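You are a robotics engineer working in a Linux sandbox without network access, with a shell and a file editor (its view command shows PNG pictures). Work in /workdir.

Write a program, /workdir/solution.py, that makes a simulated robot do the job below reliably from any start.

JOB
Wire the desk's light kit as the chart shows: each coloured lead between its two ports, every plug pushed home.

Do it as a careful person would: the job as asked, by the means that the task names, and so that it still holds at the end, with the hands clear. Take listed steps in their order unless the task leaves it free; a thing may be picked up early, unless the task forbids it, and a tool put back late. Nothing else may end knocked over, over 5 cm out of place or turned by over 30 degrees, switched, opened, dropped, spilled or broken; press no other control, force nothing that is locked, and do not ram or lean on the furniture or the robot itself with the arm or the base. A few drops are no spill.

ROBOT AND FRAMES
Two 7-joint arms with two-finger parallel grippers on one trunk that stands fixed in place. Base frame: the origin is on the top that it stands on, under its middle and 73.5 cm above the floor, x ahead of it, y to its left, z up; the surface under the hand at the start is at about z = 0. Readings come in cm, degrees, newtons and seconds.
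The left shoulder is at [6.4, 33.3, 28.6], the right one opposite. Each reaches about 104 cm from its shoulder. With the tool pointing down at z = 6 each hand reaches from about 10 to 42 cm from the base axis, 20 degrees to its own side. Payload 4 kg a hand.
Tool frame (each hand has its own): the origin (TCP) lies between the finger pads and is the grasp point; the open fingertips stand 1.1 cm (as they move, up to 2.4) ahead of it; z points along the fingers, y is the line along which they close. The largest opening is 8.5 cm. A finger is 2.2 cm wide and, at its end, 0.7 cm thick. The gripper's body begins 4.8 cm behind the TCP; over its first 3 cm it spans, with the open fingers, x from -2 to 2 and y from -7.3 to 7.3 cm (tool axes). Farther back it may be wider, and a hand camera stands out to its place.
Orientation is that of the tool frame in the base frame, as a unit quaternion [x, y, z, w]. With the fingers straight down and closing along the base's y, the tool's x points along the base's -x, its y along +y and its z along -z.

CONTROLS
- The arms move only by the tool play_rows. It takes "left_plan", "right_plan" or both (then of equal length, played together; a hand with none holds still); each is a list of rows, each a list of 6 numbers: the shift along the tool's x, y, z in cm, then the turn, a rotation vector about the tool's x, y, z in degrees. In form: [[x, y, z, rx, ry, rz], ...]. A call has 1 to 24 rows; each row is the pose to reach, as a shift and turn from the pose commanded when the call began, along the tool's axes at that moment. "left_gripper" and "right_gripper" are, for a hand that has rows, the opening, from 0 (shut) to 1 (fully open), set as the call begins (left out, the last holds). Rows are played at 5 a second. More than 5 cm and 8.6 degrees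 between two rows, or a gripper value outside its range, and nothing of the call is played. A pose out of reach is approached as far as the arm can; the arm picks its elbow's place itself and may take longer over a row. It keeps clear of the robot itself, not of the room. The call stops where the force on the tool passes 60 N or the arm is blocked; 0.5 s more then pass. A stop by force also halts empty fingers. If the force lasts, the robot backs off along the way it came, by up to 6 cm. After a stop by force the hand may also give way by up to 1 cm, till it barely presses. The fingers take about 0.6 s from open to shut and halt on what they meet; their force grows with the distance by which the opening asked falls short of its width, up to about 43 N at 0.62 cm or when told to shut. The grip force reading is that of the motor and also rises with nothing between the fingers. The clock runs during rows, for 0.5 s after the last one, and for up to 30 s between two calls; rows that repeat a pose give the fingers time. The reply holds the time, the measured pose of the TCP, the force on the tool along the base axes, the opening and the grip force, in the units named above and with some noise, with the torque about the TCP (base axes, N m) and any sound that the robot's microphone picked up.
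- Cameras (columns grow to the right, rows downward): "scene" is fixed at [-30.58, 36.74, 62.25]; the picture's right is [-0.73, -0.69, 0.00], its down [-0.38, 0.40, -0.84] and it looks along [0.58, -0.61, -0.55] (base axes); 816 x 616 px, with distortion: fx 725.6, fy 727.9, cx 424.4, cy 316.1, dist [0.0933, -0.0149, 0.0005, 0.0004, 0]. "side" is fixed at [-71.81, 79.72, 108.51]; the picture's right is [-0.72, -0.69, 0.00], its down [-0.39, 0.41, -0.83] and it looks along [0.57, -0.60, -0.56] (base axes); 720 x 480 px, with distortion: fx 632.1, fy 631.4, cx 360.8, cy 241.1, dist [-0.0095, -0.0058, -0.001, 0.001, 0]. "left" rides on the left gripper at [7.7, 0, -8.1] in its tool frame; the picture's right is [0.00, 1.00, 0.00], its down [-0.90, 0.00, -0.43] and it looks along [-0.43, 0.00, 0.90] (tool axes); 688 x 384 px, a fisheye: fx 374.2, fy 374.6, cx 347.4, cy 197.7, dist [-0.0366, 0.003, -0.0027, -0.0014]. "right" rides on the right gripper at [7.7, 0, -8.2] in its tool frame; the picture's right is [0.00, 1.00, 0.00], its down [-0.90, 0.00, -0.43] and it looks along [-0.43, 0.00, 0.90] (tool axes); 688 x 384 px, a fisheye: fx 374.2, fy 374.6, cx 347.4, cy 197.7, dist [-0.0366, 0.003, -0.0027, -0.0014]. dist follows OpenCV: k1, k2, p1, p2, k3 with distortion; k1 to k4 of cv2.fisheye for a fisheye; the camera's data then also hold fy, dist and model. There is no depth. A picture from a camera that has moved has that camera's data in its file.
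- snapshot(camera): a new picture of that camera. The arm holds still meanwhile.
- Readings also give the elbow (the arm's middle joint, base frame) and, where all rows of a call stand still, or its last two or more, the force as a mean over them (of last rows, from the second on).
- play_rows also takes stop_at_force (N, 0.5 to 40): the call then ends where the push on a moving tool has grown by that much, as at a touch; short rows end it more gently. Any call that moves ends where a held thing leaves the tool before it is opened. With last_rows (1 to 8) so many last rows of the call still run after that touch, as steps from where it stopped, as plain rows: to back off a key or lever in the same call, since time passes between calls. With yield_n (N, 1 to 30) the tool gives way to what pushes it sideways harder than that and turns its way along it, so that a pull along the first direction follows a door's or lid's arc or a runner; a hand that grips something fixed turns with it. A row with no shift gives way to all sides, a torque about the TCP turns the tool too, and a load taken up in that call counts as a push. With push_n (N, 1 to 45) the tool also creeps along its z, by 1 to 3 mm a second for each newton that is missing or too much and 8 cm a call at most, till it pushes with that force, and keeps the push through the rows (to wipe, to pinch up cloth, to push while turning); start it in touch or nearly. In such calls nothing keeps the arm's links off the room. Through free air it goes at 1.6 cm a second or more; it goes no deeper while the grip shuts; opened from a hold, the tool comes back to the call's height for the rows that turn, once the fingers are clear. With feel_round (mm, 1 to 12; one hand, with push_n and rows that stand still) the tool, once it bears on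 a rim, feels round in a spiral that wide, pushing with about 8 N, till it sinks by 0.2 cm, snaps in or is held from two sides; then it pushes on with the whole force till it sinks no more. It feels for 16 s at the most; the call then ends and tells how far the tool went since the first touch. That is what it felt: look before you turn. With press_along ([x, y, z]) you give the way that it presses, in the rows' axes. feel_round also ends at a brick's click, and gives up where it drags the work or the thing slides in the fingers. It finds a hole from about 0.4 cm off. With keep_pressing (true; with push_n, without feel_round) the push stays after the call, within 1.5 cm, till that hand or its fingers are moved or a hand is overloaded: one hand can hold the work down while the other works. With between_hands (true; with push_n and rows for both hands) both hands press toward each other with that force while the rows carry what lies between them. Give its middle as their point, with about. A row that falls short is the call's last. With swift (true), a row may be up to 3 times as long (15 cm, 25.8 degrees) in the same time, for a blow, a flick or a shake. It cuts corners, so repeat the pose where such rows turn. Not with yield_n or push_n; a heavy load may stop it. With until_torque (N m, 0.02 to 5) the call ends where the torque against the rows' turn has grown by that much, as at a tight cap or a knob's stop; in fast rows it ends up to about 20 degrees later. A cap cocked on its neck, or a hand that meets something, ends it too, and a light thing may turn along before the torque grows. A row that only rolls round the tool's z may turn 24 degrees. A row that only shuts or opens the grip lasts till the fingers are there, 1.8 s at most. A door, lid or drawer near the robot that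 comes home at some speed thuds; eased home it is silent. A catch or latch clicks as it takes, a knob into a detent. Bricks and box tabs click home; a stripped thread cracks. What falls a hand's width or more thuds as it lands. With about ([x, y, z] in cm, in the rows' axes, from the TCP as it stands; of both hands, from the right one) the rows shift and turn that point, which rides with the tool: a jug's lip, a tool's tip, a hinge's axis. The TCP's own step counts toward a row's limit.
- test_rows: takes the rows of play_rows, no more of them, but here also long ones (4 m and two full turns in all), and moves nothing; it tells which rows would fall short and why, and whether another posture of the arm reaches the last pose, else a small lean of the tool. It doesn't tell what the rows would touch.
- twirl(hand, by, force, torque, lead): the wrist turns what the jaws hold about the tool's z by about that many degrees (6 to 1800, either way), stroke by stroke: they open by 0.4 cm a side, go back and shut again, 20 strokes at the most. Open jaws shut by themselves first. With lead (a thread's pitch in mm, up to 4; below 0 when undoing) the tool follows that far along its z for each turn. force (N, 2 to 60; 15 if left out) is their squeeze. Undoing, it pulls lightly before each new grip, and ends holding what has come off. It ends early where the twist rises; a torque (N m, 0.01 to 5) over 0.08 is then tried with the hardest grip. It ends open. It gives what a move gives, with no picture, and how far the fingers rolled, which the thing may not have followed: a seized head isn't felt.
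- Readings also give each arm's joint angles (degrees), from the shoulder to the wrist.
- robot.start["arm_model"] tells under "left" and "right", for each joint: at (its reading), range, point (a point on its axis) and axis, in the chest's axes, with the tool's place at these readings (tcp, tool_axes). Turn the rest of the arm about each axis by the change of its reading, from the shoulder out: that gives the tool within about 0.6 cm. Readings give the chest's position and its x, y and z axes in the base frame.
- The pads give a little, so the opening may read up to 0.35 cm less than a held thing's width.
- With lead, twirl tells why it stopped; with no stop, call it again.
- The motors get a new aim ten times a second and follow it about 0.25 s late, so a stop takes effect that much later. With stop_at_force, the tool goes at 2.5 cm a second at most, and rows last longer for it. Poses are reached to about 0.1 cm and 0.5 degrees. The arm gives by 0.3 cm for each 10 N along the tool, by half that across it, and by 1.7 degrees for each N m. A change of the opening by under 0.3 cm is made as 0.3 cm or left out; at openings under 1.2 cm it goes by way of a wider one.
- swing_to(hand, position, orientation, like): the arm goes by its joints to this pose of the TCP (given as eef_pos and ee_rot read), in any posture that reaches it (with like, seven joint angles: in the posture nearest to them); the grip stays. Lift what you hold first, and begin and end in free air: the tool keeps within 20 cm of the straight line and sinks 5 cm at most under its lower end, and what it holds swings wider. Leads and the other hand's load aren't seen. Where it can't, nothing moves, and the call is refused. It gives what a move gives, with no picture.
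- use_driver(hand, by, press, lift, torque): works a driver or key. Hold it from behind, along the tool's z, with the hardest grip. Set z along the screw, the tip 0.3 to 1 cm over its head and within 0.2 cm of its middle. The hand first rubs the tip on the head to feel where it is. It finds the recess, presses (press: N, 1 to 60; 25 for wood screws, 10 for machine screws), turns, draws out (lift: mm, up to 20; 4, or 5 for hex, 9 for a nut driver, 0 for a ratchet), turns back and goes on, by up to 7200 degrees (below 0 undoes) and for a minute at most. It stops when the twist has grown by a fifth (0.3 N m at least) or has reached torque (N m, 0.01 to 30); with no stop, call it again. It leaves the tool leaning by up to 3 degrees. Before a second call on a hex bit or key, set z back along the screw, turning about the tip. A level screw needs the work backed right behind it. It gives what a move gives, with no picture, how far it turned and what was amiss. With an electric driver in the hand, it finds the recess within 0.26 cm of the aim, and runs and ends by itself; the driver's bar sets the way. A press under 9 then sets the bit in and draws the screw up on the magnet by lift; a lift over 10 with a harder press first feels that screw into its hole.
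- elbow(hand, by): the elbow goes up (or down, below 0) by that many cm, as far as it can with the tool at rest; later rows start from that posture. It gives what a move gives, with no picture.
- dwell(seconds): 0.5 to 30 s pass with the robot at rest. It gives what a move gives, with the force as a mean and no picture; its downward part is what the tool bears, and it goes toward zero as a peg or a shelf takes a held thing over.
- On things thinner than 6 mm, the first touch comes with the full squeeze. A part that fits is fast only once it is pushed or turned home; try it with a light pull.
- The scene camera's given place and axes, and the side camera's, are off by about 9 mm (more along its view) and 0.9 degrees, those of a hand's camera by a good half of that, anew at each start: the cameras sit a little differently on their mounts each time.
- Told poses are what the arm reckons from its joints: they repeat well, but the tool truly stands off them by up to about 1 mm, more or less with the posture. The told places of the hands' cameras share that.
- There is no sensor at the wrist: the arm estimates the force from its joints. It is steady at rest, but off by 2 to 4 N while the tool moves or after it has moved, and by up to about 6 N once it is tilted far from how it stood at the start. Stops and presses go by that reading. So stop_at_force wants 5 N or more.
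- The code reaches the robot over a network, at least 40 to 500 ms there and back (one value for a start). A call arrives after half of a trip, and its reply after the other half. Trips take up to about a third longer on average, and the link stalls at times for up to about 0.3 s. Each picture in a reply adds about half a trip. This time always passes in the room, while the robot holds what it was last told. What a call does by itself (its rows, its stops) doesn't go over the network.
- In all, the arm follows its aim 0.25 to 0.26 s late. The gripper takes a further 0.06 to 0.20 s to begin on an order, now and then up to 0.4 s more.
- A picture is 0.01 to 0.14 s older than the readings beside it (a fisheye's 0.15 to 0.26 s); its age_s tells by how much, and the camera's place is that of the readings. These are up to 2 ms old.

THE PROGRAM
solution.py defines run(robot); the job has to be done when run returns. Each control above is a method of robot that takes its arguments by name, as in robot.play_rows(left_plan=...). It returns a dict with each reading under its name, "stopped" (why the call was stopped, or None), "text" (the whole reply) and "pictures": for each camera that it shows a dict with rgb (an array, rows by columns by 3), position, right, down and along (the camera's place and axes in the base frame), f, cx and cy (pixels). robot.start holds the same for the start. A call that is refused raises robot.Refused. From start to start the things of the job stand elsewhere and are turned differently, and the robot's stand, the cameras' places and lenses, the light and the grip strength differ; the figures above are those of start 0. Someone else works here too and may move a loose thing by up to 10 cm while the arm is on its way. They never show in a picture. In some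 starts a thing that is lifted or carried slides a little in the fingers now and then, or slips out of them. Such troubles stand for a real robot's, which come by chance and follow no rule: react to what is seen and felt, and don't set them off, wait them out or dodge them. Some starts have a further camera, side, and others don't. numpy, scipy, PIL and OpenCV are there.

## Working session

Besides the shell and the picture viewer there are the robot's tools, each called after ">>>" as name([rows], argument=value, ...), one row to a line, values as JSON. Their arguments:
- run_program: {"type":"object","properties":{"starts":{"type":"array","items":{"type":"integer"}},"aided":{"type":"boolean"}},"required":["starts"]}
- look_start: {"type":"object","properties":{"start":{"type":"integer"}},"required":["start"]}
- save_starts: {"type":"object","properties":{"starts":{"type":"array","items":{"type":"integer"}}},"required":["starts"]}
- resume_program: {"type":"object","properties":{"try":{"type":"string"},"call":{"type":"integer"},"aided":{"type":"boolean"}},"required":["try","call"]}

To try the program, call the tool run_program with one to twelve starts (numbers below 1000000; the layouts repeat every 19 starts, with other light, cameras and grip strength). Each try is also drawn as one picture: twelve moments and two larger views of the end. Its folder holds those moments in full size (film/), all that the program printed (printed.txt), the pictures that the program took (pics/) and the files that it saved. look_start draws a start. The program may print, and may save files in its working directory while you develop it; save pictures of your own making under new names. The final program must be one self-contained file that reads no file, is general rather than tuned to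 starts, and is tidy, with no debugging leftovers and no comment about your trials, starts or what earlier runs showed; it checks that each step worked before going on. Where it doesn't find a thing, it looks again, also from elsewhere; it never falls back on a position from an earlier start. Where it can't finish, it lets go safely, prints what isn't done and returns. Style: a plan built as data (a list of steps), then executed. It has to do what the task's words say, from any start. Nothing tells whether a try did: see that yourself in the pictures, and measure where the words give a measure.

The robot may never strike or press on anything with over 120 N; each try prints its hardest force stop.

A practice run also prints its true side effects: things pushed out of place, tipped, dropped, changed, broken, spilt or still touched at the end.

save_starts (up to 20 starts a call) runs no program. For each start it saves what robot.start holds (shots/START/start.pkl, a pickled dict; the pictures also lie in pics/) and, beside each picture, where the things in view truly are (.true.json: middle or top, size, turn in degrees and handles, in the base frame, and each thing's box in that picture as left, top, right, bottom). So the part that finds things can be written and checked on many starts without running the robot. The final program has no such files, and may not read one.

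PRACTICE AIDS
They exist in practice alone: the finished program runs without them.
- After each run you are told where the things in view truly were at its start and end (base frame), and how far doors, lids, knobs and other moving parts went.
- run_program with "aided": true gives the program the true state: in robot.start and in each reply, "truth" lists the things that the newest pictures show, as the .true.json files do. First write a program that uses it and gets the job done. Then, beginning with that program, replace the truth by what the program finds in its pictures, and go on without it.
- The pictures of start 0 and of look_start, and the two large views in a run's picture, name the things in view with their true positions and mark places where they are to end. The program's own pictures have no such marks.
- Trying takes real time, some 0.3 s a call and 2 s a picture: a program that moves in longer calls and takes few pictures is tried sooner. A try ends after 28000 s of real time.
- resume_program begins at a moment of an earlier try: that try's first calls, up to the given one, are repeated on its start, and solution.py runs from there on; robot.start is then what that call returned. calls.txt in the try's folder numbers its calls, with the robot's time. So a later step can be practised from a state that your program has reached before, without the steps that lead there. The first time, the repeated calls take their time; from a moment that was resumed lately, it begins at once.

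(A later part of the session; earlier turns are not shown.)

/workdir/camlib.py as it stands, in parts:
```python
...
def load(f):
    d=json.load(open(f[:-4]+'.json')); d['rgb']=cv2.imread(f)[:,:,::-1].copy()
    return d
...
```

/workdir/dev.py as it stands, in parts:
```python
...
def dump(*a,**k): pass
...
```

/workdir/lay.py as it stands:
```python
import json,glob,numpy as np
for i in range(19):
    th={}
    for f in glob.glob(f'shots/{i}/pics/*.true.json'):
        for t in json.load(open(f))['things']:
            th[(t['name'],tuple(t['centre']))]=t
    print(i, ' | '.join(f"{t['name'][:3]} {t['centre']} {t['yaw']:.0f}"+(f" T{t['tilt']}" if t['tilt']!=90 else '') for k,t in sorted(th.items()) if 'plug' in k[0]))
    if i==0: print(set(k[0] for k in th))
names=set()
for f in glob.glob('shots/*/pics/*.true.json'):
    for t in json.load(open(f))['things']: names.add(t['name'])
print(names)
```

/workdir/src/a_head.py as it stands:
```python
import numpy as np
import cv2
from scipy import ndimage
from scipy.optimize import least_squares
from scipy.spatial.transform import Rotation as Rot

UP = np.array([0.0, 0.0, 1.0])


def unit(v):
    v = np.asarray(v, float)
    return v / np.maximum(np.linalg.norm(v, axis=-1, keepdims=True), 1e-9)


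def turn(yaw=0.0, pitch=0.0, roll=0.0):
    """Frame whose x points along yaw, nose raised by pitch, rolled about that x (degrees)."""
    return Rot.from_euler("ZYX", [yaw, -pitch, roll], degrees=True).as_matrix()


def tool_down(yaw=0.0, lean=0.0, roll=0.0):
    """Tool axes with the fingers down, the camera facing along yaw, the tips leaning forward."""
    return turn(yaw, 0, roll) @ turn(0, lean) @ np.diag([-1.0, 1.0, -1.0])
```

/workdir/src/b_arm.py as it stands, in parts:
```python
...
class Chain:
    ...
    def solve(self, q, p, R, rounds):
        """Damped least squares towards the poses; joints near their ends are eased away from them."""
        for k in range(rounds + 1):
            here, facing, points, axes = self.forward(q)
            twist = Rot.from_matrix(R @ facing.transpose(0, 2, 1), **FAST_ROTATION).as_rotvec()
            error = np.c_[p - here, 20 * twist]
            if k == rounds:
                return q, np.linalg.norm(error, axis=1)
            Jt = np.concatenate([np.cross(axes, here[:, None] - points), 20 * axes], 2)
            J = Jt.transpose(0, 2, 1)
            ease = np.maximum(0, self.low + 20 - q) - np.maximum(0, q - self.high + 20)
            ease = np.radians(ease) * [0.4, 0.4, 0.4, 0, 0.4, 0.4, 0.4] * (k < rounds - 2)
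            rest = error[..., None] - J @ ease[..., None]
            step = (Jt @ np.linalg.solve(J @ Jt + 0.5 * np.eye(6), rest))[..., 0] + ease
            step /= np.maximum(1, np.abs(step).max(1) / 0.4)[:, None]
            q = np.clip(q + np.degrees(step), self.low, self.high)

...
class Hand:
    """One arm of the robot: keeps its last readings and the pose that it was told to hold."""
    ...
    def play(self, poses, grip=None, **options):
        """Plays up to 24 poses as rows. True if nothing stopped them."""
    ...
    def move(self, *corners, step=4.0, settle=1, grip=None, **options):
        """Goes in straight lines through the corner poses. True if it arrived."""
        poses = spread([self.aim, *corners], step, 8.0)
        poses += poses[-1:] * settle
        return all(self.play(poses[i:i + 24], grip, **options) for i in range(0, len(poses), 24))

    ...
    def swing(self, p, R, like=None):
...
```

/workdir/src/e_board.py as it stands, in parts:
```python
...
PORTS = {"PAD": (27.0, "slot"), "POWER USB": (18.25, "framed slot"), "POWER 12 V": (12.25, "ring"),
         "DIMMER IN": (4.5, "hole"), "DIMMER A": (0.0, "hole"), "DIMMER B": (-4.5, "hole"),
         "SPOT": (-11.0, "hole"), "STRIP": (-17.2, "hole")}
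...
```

View /workdir/v/a.png

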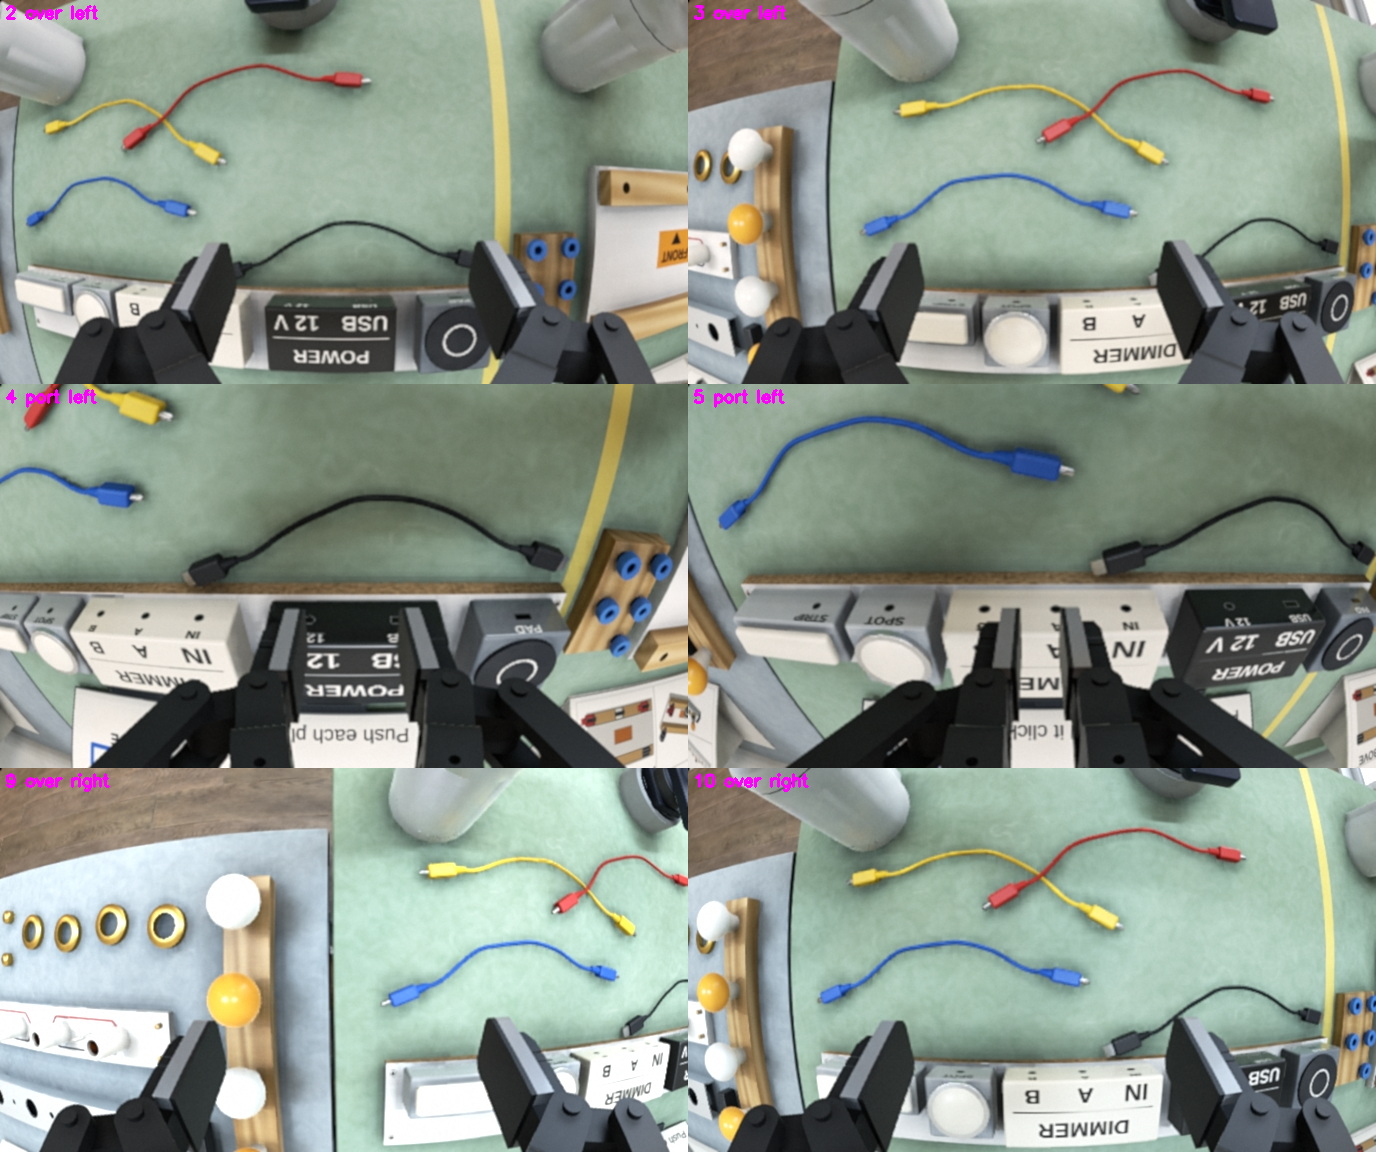

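View /workdir/v/lay.png

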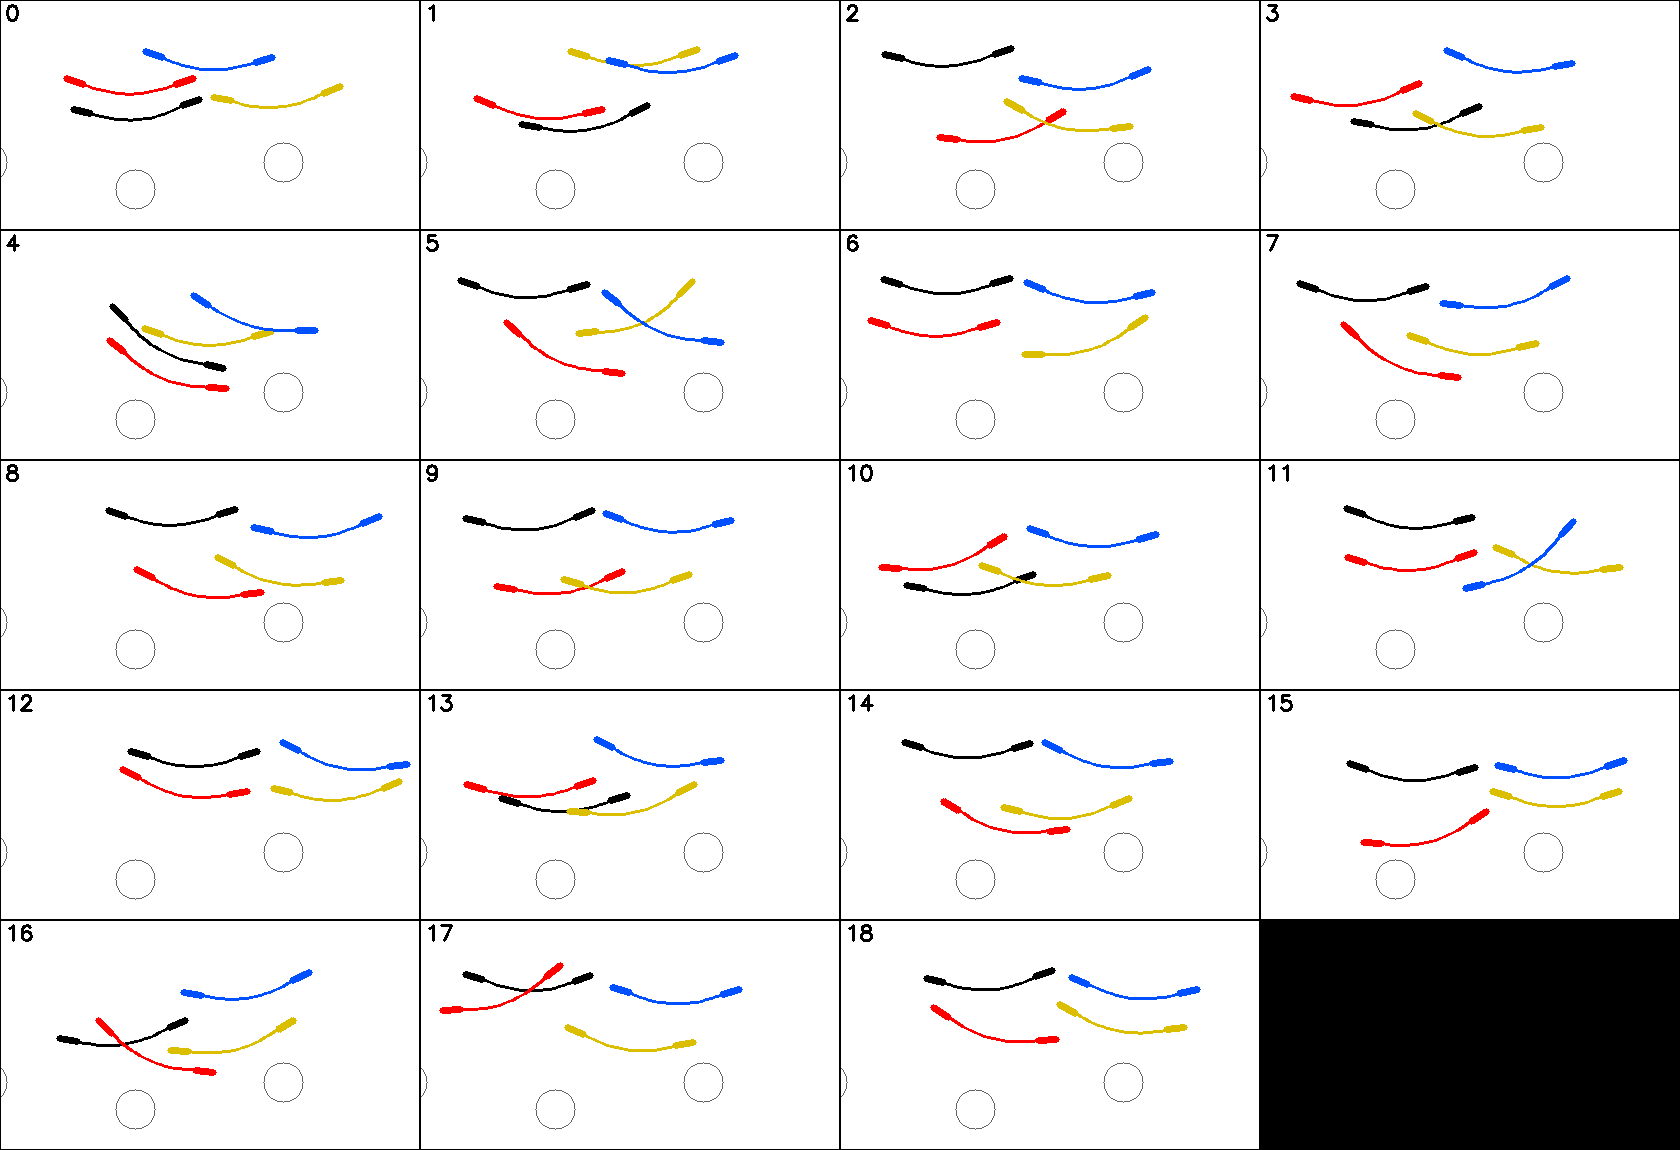

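```bash
cd /workdir; python lay.py; python -c "
import pickle,numpy as np
np.set_printoptions(suppress=True,precision=2,linewidth=200)
s=pickle.load(open('shots/0/start.pkl','rb'));print(s.keys());print(s['arm_model']['left'])
R=pickle.load(open('v/ref.pkl','rb'))
for k,x in R.items(): print(k,x[:16])
"
```

```text
0 bla [17.2, 11.8, 0.6] -13 | bla [19.2, -12.5, 0.6] -158 | blu [28.7, -28.7, 0.7] -166 | blu [29.9, -4.3, 0.7] -20 | red [23.9, -11.0, 0.7] -163 | red [23.9, 13.4, 0.7] -17 | yel [20.0, -19.5, 0.7] -12 | yel [22.0, -43.8, 0.7] -158
{'black lead', 'yellow plug', 'yellow lead', 'red plug', 'amber bulb', 'end cap', 'black plug', 'white bulb', 'blue plug', 'red lead', 'blue lead'}
1 bla [14.0, 5.4, 0.6] -9 | bla [17.6, -18.7, 0.6] -154 | blu [28.1, -13.8, 0.7] -13 T88 | blu [29.0, -38.2, 0.7] -161 | red [17.2, -8.6, 0.7] -168 | red [19.4, 15.6, 0.7] -22 | yel [30.0, -5.3, 0.7] -16 | yel [30.3, -29.7, 0.7] -162
2 bla [29.4, 18.1, 0.6] -14 | bla [30.6, -6.2, 0.6] -160 | blu [24.1, -12.3, 0.7] -13 | blu [25.8, -36.6, 0.7] -159 | red [11.2, 5.8, 0.7] -5 | red [16.3, -18.0, 0.7] -150 T89 | yel [13.7, -32.6, 0.7] -174 | yel [18.4, -8.7, 0.7] -28
3 bla [14.6, 7.2, 0.6] -10 | bla [17.5, -16.9, 0.6] -156 | blu [27.6, -37.4, 0.7] -169 | blu [30.1, -13.2, 0.7] -23 | red [20.1, 20.7, 0.7] -11 | red [22.6, -3.5, 0.7] -157 | yel [13.3, -30.5, 0.7] -169 | yel [15.9, -6.3, 0.7] -24 T88
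4 bla [11.7, -17.8, 0.6] 168 | bla [23.5, 3.5, 0.6] -46 | blu [19.6, -38.1, 0.7] -179 | blu [26.4, -14.7, 0.7] -33 | red [6.9, -18.4, 0.7] 175 | red [16.2, 4.1, 0.7] -40 | yel [18.8, -28.3, 0.7] -164 | yel [19.4, -3.9, 0.7] -19
5 bla [29.4, -5.2, 0.6] -164 | bla [30.1, 19.1, 0.6] -19 | blu [17.2, -35.0, 0.7] 175 | blu [26.9, -12.6, 0.7] -38 | red [10.4, -13.0, 0.7] 174 | red [20.2, 9.3, 0.7] -41 | yel [19.2, -7.2, 0.7] 4 | yel [29.1, -29.1, 0.7] -135
6 bla [30.5, 18.4, 0.6] -17 | bla [30.6, -5.9, 0.6] -163 | blu [27.7, -37.6, 0.7] -167 | blu [29.5, -13.3, 0.7] -22 | red [20.9, -3.0, 0.7] -164 | red [21.3, 21.4, 0.7] -18 | yel [14.4, -12.9, 0.7] 0 | yel [21.5, -36.2, 0.7] -146
7 bla [28.8, -5.1, 0.6] -164 | bla [29.4, 19.3, 0.6] -19 | blu [25.5, -12.6, 0.7] -6 | blu [30.3, -36.5, 0.7] -152 | red [9.4, -12.2, 0.7] 172 | red [19.6, 10.0, 0.7] -42 | yel [16.3, -29.5, 0.7] -167 | yel [17.9, -5.2, 0.7] -21
8 bla [30.1, 4.0, 0.6] -17 | bla [30.4, -20.4, 0.6] -162 | blu [26.5, -28.3, 0.7] -12 | blu [28.7, -52.5, 0.7] -158 | red [12.4, -26.2, 0.7] -173 | red [16.7, -2.2, 0.7] -27 | yel [15.0, -44.0, 0.7] -173 | yel [19.5, -20.1, 0.7] -28
9 bla [28.5, 17.9, 0.6] -14 | bla [30.0, -6.4, 0.6] -159 | blu [28.1, -37.3, 0.7] -166 | blu [29.4, -13.0, 0.7] -20 | red [13.6, 11.0, 0.7] -10 | red [16.5, -13.2, 0.7] -157 | yel [14.8, -3.9, 0.7] -16 T88 | yel [15.9, -28.1, 0.7] -160
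10 bla [13.8, 13.2, 0.6] -10 | bla [15.9, -11.1, 0.7] -158 T88 | blu [24.9, -38.3, 0.7] -166 | blu [26.1, -13.9, 0.7] -20 | red [18.1, 18.7, 0.7] -3 | red [24.0, -4.9, 0.7] -149 | yel [15.9, -27.7, 0.7] -168 | yel [17.9, -3.4, 0.7] -22
11 bla [28.8, -15.3, 0.6] -167 | bla [30.6, 8.9, 0.6] -21 | blu [13.9, -17.5, 0.7] 14 | blu [26.9, -38.3, 0.7] -133 | red [19.8, 8.6, 0.7] -15 | red [20.7, -15.8, 0.7] -161 | yel [17.9, -48.1, 0.7] -171 | yel [21.8, -24.2, 0.7] -24
12 bla [27.8, -25.4, 0.6] -163 | bla [27.8, -1.0, 0.6] -17 | blu [25.2, -58.6, 0.7] -173 | blu [29.5, -34.6, 0.7] -27 | red [19.1, -23.0, 0.7] -173 | red [23.4, 1.0, 0.7] -27 | yel [19.6, -32.7, 0.7] -14 | yel [20.9, -57.0, 0.7] -160
13 bla [17.3, 10.0, 0.6] -16 | bla [18.0, -14.3, 0.6] -161 | blu [26.1, -35.0, 0.7] -172 | blu [30.1, -10.9, 0.7] -27 | red [20.4, 17.7, 0.7] -15 | red [21.2, -6.7, 0.7] -161 | yel [14.9, -5.3, 0.7] -5 | yel [20.1, -29.2, 0.7] -151
14 bla [29.6, -10.5, 0.6] -163 | bla [29.7, 13.8, 0.6] -17 | blu [25.9, -41.4, 0.7] -171 | blu [29.5, -17.3, 0.7] -26 | red [10.8, -18.5, 0.7] -176 | red [16.2, 5.3, 0.7] -30 | yel [15.4, -8.2, 0.7] -13 | yel [17.1, -32.5, 0.7] -159
15 bla [24.3, -16.0, 0.6] -164 | bla [25.0, 8.3, 0.6] -19 | blu [24.8, -24.6, 0.7] -15 | blu [25.7, -49.0, 0.7] -161 | red [7.9, 5.0, 0.7] -3 | red [13.9, -18.7, 0.7] -149 | yel [18.9, -48.0, 0.7] -163 | yel [18.9, -23.6, 0.7] -17
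16 bla [15.3, 14.7, 0.6] -9 | bla [18.9, -9.4, 0.6] -156 | blu [25.5, -12.8, 0.7] -8 | blu [29.4, -36.9, 0.7] -154 | red [8.4, -15.5, 0.7] 173 | red [18.2, 6.6, 0.7] -43 T88 | yel [12.9, -9.9, 0.7] -3 | yel [18.7, -33.6, 0.7] -149
17 bla [29.0, -6.1, 0.6] -158 | bla [29.4, 18.0, 0.6] -16 | blu [25.9, -39.1, 0.7] -164 | blu [26.4, -14.7, 0.7] -18 | red [22.0, 23.1, 0.7] 3 | red [30.6, 0.4, 0.7] -142 T89 | yel [14.4, -28.7, 0.7] -170 | yel [17.3, -4.5, 0.7] -24
18 bla [28.5, 8.9, 0.6] -14 | bla [30.1, -15.4, 0.6] -159 | blu [26.1, -47.5, 0.7] -169 | blu [28.5, -23.2, 0.7] -23 | red [15.3, -16.1, 0.7] -177 | red [21.4, 7.5, 0.7] -32 | yel [17.8, -44.5, 0.7] -173 | yel [22.2, -20.5, 0.7] -28
{'bulb holder', 'black lead', 'yellow plug', 'yellow lead', 'red plug', 'amber bulb', 'end cap', 'black plug', 'white bulb', 'blue plug', 'red lead', 'castor socket', 'blue lead'}
dict_keys(['stopped', 'text', 'clock', 'left_eef_pos', 'left_ee_rot', 'left_ft_force', 'left_wrist_torque', 'left_width', 'left_gripper_force', 'left_joint angles', 'left_elbow', 'right_eef_pos', 'right_ee_rot', 'right_ft_force', 'right_wrist_torque', 'right_width', 'right_gripper_force', 'right_joint angles', 'right_elbow', 'chest position', 'chest axes', 'pictures', 'arm_model'])
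{'at': [50.91, 37.79, 10.01, 49.67, -6.13, 93.04, 136.69], 'range': [[-175.0, 175.0], [-126.0, 126.0], [-175.0, 175.0], [2.0, 145.0], [-175.0, 175.0], [-117.0, 117.0], [-175.0, 175.0]], 'point': [[6.0, 33.0, -12.83], [6.42, 33.34, 0.0], [15.04, 23.74, 16.63], [22.74, 13.27, 33.19], [37.46, -1.47, 34.19], [45.15, -8.73, 34.73], [45.12, -8.73, 17.99]], 'axis': [[0.0, 0.0, -1.0], [0.7761, 0.6306, 0.0], [0.3864, -0.4756, 0.7902], [0.6777, 0.7276, 0.1065], [0.7271, -0.6847, 0.0513], [0.6856, 0.728, -0.0001], [-0.0013, 0.0011, -1.0]], 'slides': [False, False, False, False, False, False, False], 'tcp': [45.1, -8.71, 3.78], 'tool_axes': [[-1.0, -0.0005, 0.0013], [-0.0005, 1.0, 0.0011], [-0.0013, 0.0011, -1.0]]}
005_start0 [  0.1   -0.05  -0.33   0.23  -0.09   0.06  -0.04  -0.08  -0.97  -0.25  -0.98  -0.18  32.43 -15.88   3.47   0.02]
005_start12 [ -0.19  -0.16  -0.08  -0.61   0.2   -0.34   0.46  -0.16   0.4   -0.35  -0.01   0.07  32.62 -31.1    4.02   0.51]
005_start15 [  0.22  -0.49  -0.19  -0.14   0.02   0.12  -0.18  -0.32  -0.39  -0.28  -0.17   0.55  27.46 -20.98   3.42  -0.07]
005_start6 [ -0.62  -0.4    0.52  -0.01   0.29   0.1   -0.21   0.97   0.3   -0.1    0.44   0.02  32.47 -11.13   3.82   0.08]
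006_start1 [  0.33  -0.14   0.09   0.18   0.38  -0.45  -0.29   0.04  -0.43  -0.26  -0.29   0.04  32.47 -10.92   3.44   0.28]
006_start10 [ -0.8    0.39  -0.11   0.12  -0.12  -0.03  -0.01   0.23   1.01  -0.25   0.61  -0.07  32.49 -11.05   3.84  -0.15]
006_start11 [  0.67   0.1    0.4    0.13  -0.65  -0.25  -0.34   0.28   0.27  -0.18   0.3    0.55  32.46 -21.02   3.51   0.14]
006_start13 [  0.02   0.05   0.7   -0.2    0.05  -0.19  -0.29   0.01  -0.17  -0.51  -0.24   0.01  32.57 -10.95   3.76   0.23]
006_start16 [ -0.46  -0.29   0.55  -0.42   0.26  -0.62  -0.27   0.75   0.04   0.83   0.27  -0.66  32.51 -10.95   3.69   0.34]
006_start17 [  0.43   0.05  -0.49   0.52  -0.11   0.08  -0.17  -0.02  -0.53   0.03  -0.3    0.06  32.56 -11.01   3.7    0.32]
006_start2 [ -0.08   0.81  -1.03  -0.09  -0.     0.05   0.05   0.54   0.02  -0.36  -0.08   0.45  32.5  -10.84   3.72   0.21]
006_start3 [  0.13   0.02   0.76   0.17   0.11  -0.4    0.33   0.17   1.12   0.25   0.19   0.02  32.43 -10.98   3.57  -0.03]
006_start4 [ -0.36  -0.57   1.24  -0.1   -0.12   0.3    0.32   0.03   0.28   0.38  -0.15   0.19  32.49 -10.94   3.74  -0.01]
006_start5 [  0.09  -0.12   0.37  -0.38   0.46  -0.03   0.71  -0.25  -0.09   0.13  -0.08   0.2   32.42 -11.09   3.4    0.1 ]
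006_start8 [  0.27  -0.21   0.91   0.2   -0.31  -0.03   0.14  -0.11  -1.13   0.12  -0.28  -0.38  32.53 -26.03   3.56   0.18]
006_start9 [  0.19   0.14   1.22   0.51   0.17  -0.04   0.38  -0.12  -0.56   0.46   0.19  -0.31  32.46 -10.99   3.64   0.07]
```

```bash
cd /workdir; sed -i 's/, \*\*FAST_ROTATION//; /^FAST_ROTATION = {}$/,+2d' src/b_arm.py; cat > src/x_exp1.py <<'EOF'

import pickle, time, os
LOG=open("log.txt","w")
def log(*a): print(*a,file=LOG,flush=True)
def cam_pose(c,R): return np.array(c,float)-R@[7.7,0,-8.15],R
def run(robot):
    np.set_printoptions(suppress=True,precision=2,linewidth=200)
    N=int(os.getcwd().split('start')[-1]) if 'start' in os.getcwd() else 0
    log(os.getcwd(),N)
    H={s:Hand(robot,s) for s in('left','right')};H['left'].other=H['right'];H['right'].other=H['left']
    shots=[]
    def snap(h,tag):
        r=robot.snapshot(camera=h.side)
        shots.append(dict(tag=tag,side=h.side,pic=r['pictures'][h.side],pose=h.pose,width=h.width,truth=r.get('truth'),q=h.joints))
        pickle.dump(shots,open('shots.pkl','wb'))
        return r.get('truth')
    def things(t): return t['things'] if isinstance(t,dict) else t
    def st(h,tag): log(tag,h.pose[0],Rot.from_matrix(h.aim[1].T@h.pose[1]).as_rotvec(degrees=True),'F',h.force,'T',h.reply[h.side+'_wrist_torque'],'w',h.width,h.reply['stopped'],h.reply.get('heard'),round(h.reply['clock'],1))
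    H['right'].swing(np.array([28,-58,36.]),tool_down(-10))
    h=H['left']
    log(h.swing(*cam_pose((22,0,36),tool_down(180,-25))))
    rng=np.random.default_rng(int(abs(robot.start['pictures']['left']['f'])*1000))
    jobs=[('red',1,'POWER 12 V'),('red',-1,'DIMMER IN'),('black',1,'PAD'),('black',-1,'POWER USB'),('yellow',1,'DIMMER A'),('yellow',-1,'SPOT')]
    for col,end,port in jobs:
        h.move(cam_pose((22,3 if col!='yellow' else -22,33),tool_down(180,-25)),grip=8.5)
        T=things(snap(h,'over'))
        P=[t for t in T if t['name']==col+' plug']
        log(col,port,[(t['centre'],t['yaw'],t['tilt']) for t in T if 'plug' in t['name']])
        P=[t for t in P if t['centre'][2]<2]
        if not P: continue
        t=max(P,key=lambda t:t['centre'][1]*end)
        yaw=t['yaw']+90;c=np.array(t['centre']);F=turn(yaw)
        g=c-F[:,0]*.3;g[2]=2.55;R=tool_down(yaw+180)
        h.move((g+UP*8,R),grip=3.4);snap(h,'hover')
        h.move((g,R),step=2);st(h,'down')
        h.play([h.aim]*4,grip=0);st(h,'shut');snap(h,'shut')
        dz=2.55-c[2]
        r=rng.choice([0,.1,.15,.2,.25,.3]);a=rng.choice([0,90,180,270]);off=np.array([0,r*np.cos(np.radians(a)),r*np.sin(np.radians(a))])
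        home=np.array([32.48-1.3-.3,-15.95+PORTS[port][0],3.65+dz]);R0=tool_down(180)
        log('OFFSET',off)
        h.move((g+UP*7,R),(home+off+[-3,0,3],R0),(home+off+[-1.6,0,0],R0),step=3);st(h,'pre');snap(h,'pre')
        h.play([h.aim]*3);st(h,'rest')
        done=False
        for x in np.arange(-1.2,.65,.15):
            h.play([(home+off+[x,0,0],R0)]*3);h.aim=(home+off+[x,0,0],R0);st(h,'  push %.2f'%x)
            if h.reply.get('heard'): done=True
            if -h.force[0]>32: break
        snap(h,'pushed')
        if not done:
            h.move((home+off+[-1.6,0,0],R0))
            h.play([(home+off+[-.5,0,0],R0)],stop_at_force=6);st(h,'touch')
            h.play([h.aim]*5,push_n=25,feel_round=4,press_along=[1,0,0]);st(h,'feel');log(h.reply['text'][-300:])
        else:
            h.move((home+off,R0))
        h.play([h.aim]*3,grip=2.7);st(h,'open')
        h.move((h.aim[0]+UP*7,h.aim[1]));T=things(snap(h,'after'))
        log('after',[(t['centre'],t['yaw'],t['tilt']) for t in T if t['name']==col+' plug'])
    h.move(cam_pose((22,-5,33),tool_down(180,-25)),grip=8.5);snap(h,'end')
EOF
cat src/a_head.py src/b_arm.py src/c_view.py src/e_board.py src/x_exp1.py > solution.py; python -c "import solution"
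```

```text
(no output)
```

>>> run_program(starts=[0,19,38,57], aided=true)

```text
start 0: the program ran to its end; ended at 282 s after 180 calls; force stops 0; side effects: none; picture: runs/007_start0/film.png
truly, at the start (base frame, cm): black lead middle [15.4, -0.6, 0.3]; black plug middle [17.2, 11.8, 0.6], turned -13.0 degrees; black plug middle [19.2, -12.5, 0.6], turned -158.0 degrees; red lead middle [21.1, 1.2, 0.3]; red plug middle [23.9, 13.4, 0.7], turned -17.0 degrees; red plug middle [23.9, -11.0, 0.7], turned -163.0 degrees; yellow lead middle [18.2, -31.8, 0.3]; yellow plug middle [20.0, -19.5, 0.7], turned -12.0 degrees; yellow plug middle [22.0, -43.8, 0.7], turned -158.0 degrees; blue lead middle [26.5, -16.4, 0.3]; blue plug middle [29.9, -4.3, 0.7], turned -20.0 degrees; blue plug middle [28.7, -28.7, 0.7], turned -166.0 degrees; amber bulb middle [41.5, -56.3, 4.7], turned -90.0 degrees; white bulb middle [33.5, -56.3, 4.7], turned -90.0 degrees; amber bulb middle [25.5, -56.3, 4.7], turned -90.0 degrees; end cap middle [42.5, -62.8, 1.4], turned -90.0 degrees
truly, at the end (base frame, cm): black lead middle [23.7, 6.7, 3.3]; black plug middle [31.0, 11.0, 3.7], turned -90.0 degrees; black plug middle [30.7, 2.2, 3.8], turned -90.0 degrees; red lead middle [23.9, -7.6, 3.1]; red plug middle [31.0, -3.8, 3.6], turned -90.0 degrees; red plug middle [31.0, -11.5, 3.8], turned -90.0 degrees; yellow lead middle [24.1, -21.4, 3.3]; yellow plug middle [31.0, -16.0, 3.8], turned -91.0 degrees; yellow plug middle [31.0, -27.0, 3.8], turned -90.0 degrees; blue lead middle [26.5, -16.4, 0.3]; blue plug middle [29.9, -4.3, 0.7], turned -20.0 degrees; blue plug middle [28.7, -28.7, 0.7], turned -166.0 degrees; amber bulb middle [25.5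, -56.3, 4.7], turned -90.0 degrees; white bulb middle [33.5, -56.3, 4.7], turned -90.0 degrees; white bulb middle [17.5, -56.3, 4.7], turned -90.0 degrees; amber bulb middle [41.5, -56.3, 4.7], turned -90.0 degrees

start 19: the program ran to its end; ended at 283 s after 177 calls; force stops 0; side effects: none; picture: runs/007_start19/film.png
truly, at the start (base frame, cm): black lead middle [15.4, -0.6, 0.3]; black plug middle [17.2, 11.8, 0.6], turned -13.0 degrees; black plug middle [19.2, -12.5, 0.6], turned -158.0 degrees; red lead middle [21.1, 1.2, 0.3]; red plug middle [23.9, 13.4, 0.7], turned -17.0 degrees; red plug middle [23.9, -11.0, 0.7], turned -163.0 degrees; yellow lead middle [18.2, -31.8, 0.3]; yellow plug middle [20.0, -19.5, 0.7], turned -12.0 degrees; yellow plug middle [22.0, -43.8, 0.7], turned -158.0 degrees; blue lead middle [26.5, -16.4, 0.3]; blue plug middle [29.9, -4.3, 0.7], turned -20.0 degrees; blue plug middle [28.7, -28.7, 0.7], turned -166.0 degrees; amber bulb middle [41.5, -56.3, 4.7], turned -90.0 degrees; white bulb middle [33.5, -56.3, 4.7], turned -90.0 degrees; end cap middle [42.5, -62.8, 1.4], turned -90.0 degrees; amber bulb middle [25.5, -56.3, 4.7], turned -90.0 degrees
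truly, at the end (base frame, cm): black lead middle [23.9, 6.6, 2.9]; black plug middle [31.0, 11.0, 3.7], turned -90.0 degrees; black plug middle [31.0, 2.2, 3.6], turned -90.0 degrees; red lead middle [23.5, -8.3, 1.5]; red plug middle [31.0, -3.8, 3.7], turned -90.0 degrees; red plug middle [28.7, -16.9, 0.8], turned -128.0 degrees; yellow lead middle [24.1, -21.5, 3.2]; yellow plug middle [31.0, -16.0, 3.7], turned -90.0 degrees; yellow plug middle [31.0, -27.0, 3.7], turned -90.0 degrees; blue lead middle [26.5, -16.4, 0.3]; blue plug middle [29.9, -4.3, 0.7], turned -20.0 degrees; blue plug middle [28.7, -28.7, 0.7], turned -166.0 degrees; amber bulb middle [25.5, -56.3, 4.7], turned -90.0 degrees; white bulb middle [33.5, -56.3, 4.7], turned -90.0 degrees; white bulb middle [17.5, -56.3, 4.7], turned -90.0 degrees; amber bulb middle [41.5, -56.3, 4.7], turned -90.0 degrees

start 38: the program ran to its end; ended at 224 s after 176 calls; force stops 0; side effects: none; picture: runs/007_start38/film.png
truly, at the start (base frame, cm): black lead middle [15.4, -0.6, 0.3]; black plug middle [17.2, 11.8, 0.6], turned -13.0 degrees; black plug middle [19.2, -12.5, 0.6], turned -158.0 degrees; red lead middle [21.1, 1.2, 0.3]; red plug middle [23.9, 13.4, 0.7], turned -17.0 degrees; red plug middle [23.9, -11.0, 0.7], turned -163.0 degrees; yellow lead middle [18.2, -31.8, 0.3]; yellow plug middle [19.9, -19.5, 0.7], turned -12.0 degrees; yellow plug middle [22.0, -43.8, 0.7], turned -158.0 degrees; blue lead middle [26.5, -16.4, 0.3]; blue plug middle [29.9, -4.3, 0.7], turned -20.0 degrees; blue plug middle [28.6, -28.7, 0.7], turned -166.0 degrees; amber bulb middle [41.5, -56.3, 4.7], turned -90.0 degrees; white bulb middle [33.5, -56.3, 4.7], turned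 -90.0 degrees; amber bulb middle [25.5, -56.3, 4.7], turned -90.0 degrees; bulb holder middle [29.5, -56.3, 1.3], turned -90.0 degrees
truly, at the end (base frame, cm): black lead middle [23.9, 6.6, 3.1]; black plug middle [31.0, 11.0, 3.7], turned -90.0 degrees; black plug middle [31.0, 2.2, 3.7], turned -90.0 degrees; red lead middle [23.9, -7.6, 2.9]; red plug middle [31.0, -3.8, 3.7], turned -90.0 degrees; red plug middle [31.0, -11.5, 3.7], turned -90.0 degrees; yellow lead middle [24.1, -21.5, 3.2]; yellow plug middle [31.0, -16.0, 3.7], turned -90.0 degrees; yellow plug middle [31.0, -27.0, 3.8], turned -90.0 degrees; blue lead middle [26.5, -16.4, 0.3]; blue plug middle [29.9, -4.3, 0.7], turned -20.0 degrees; blue plug middle [28.6, -28.7, 0.7], turned -166.0 degrees; amber bulb middle [25.5, -56.3, 4.7], turned -90.0 degrees; white bulb middle [33.5, -56.3, 4.7], turned -90.0 degrees; white bulb middle [17.5, -56.3, 4.7], turned -90.0 degrees; amber bulb middle [41.5, -56.3, 4.7], turned -90.0 degrees

start 57: the program ran to its end; ended at 244 s after 180 calls; force stops 0; side effects: none; picture: runs/007_start57/film.png
truly, at the start (base frame, cm): black lead middle [15.4, -0.6, 0.3]; black plug middle [17.2, 11.8, 0.6], turned -13.0 degrees; black plug middle [19.2, -12.5, 0.6], turned -158.0 degrees; red lead middle [21.1, 1.2, 0.3]; red plug middle [23.9, 13.4, 0.7], turned -17.0 degrees; red plug middle [23.9, -11.0, 0.7], turned -163.0 degrees; yellow lead middle [18.2, -31.8, 0.3]; yellow plug middle [20.0, -19.5, 0.7], turned -12.0 degrees; yellow plug middle [22.0, -43.8, 0.7], turned -158.0 degrees; blue lead middle [26.5, -16.4, 0.3]; blue plug middle [29.9, -4.3, 0.7], turned -20.0 degrees; blue plug middle [28.7, -28.7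, 0.7], turned -166.0 degrees; amber bulb middle [41.5, -56.3, 4.7], turned -90.0 degrees; white bulb middle [33.5, -56.3, 4.7], turned -90.0 degrees; amber bulb middle [25.5, -56.3, 4.7], turned -90.0 degrees; bulb holder middle [29.5, -56.3, 1.3], turned -90.0 degrees
truly, at the end (base frame, cm): black lead middle [23.9, 6.6, 3.1]; black plug middle [31.0, 11.0, 3.7], turned -90.0 degrees; black plug middle [31.0, 2.2, 3.7], turned -90.0 degrees; red lead middle [23.9, -7.6, 3.2]; red plug middle [31.0, -3.8, 3.8], turned -91.0 degrees; red plug middle [31.0, -11.5, 3.7], turned -90.0 degrees; yellow lead middle [24.1, -21.5, 3.3]; yellow plug middle [31.0, -16.0, 3.7], turned -90.0 degrees; yellow plug middle [31.0, -27.0, 3.8], turned -90.0 degrees; blue lead middle [26.5, -16.4, 0.3]; blue plug middle [29.9, -4.3, 0.7], turned -20.0 degrees; blue plug middle [28.7, -28.7, 0.7], turned -166.0 degrees; amber bulb middle [25.5, -56.3, 4.7], turned -90.0 degrees; white bulb middle [33.5, -56.3, 4.7], turned -90.0 degrees; white bulb middle [17.5, -56.3, 4.7], turned -90.0 degrees; amber bulb middle [41.5, -56.3, 4.7], turned -90.0 degrees
```

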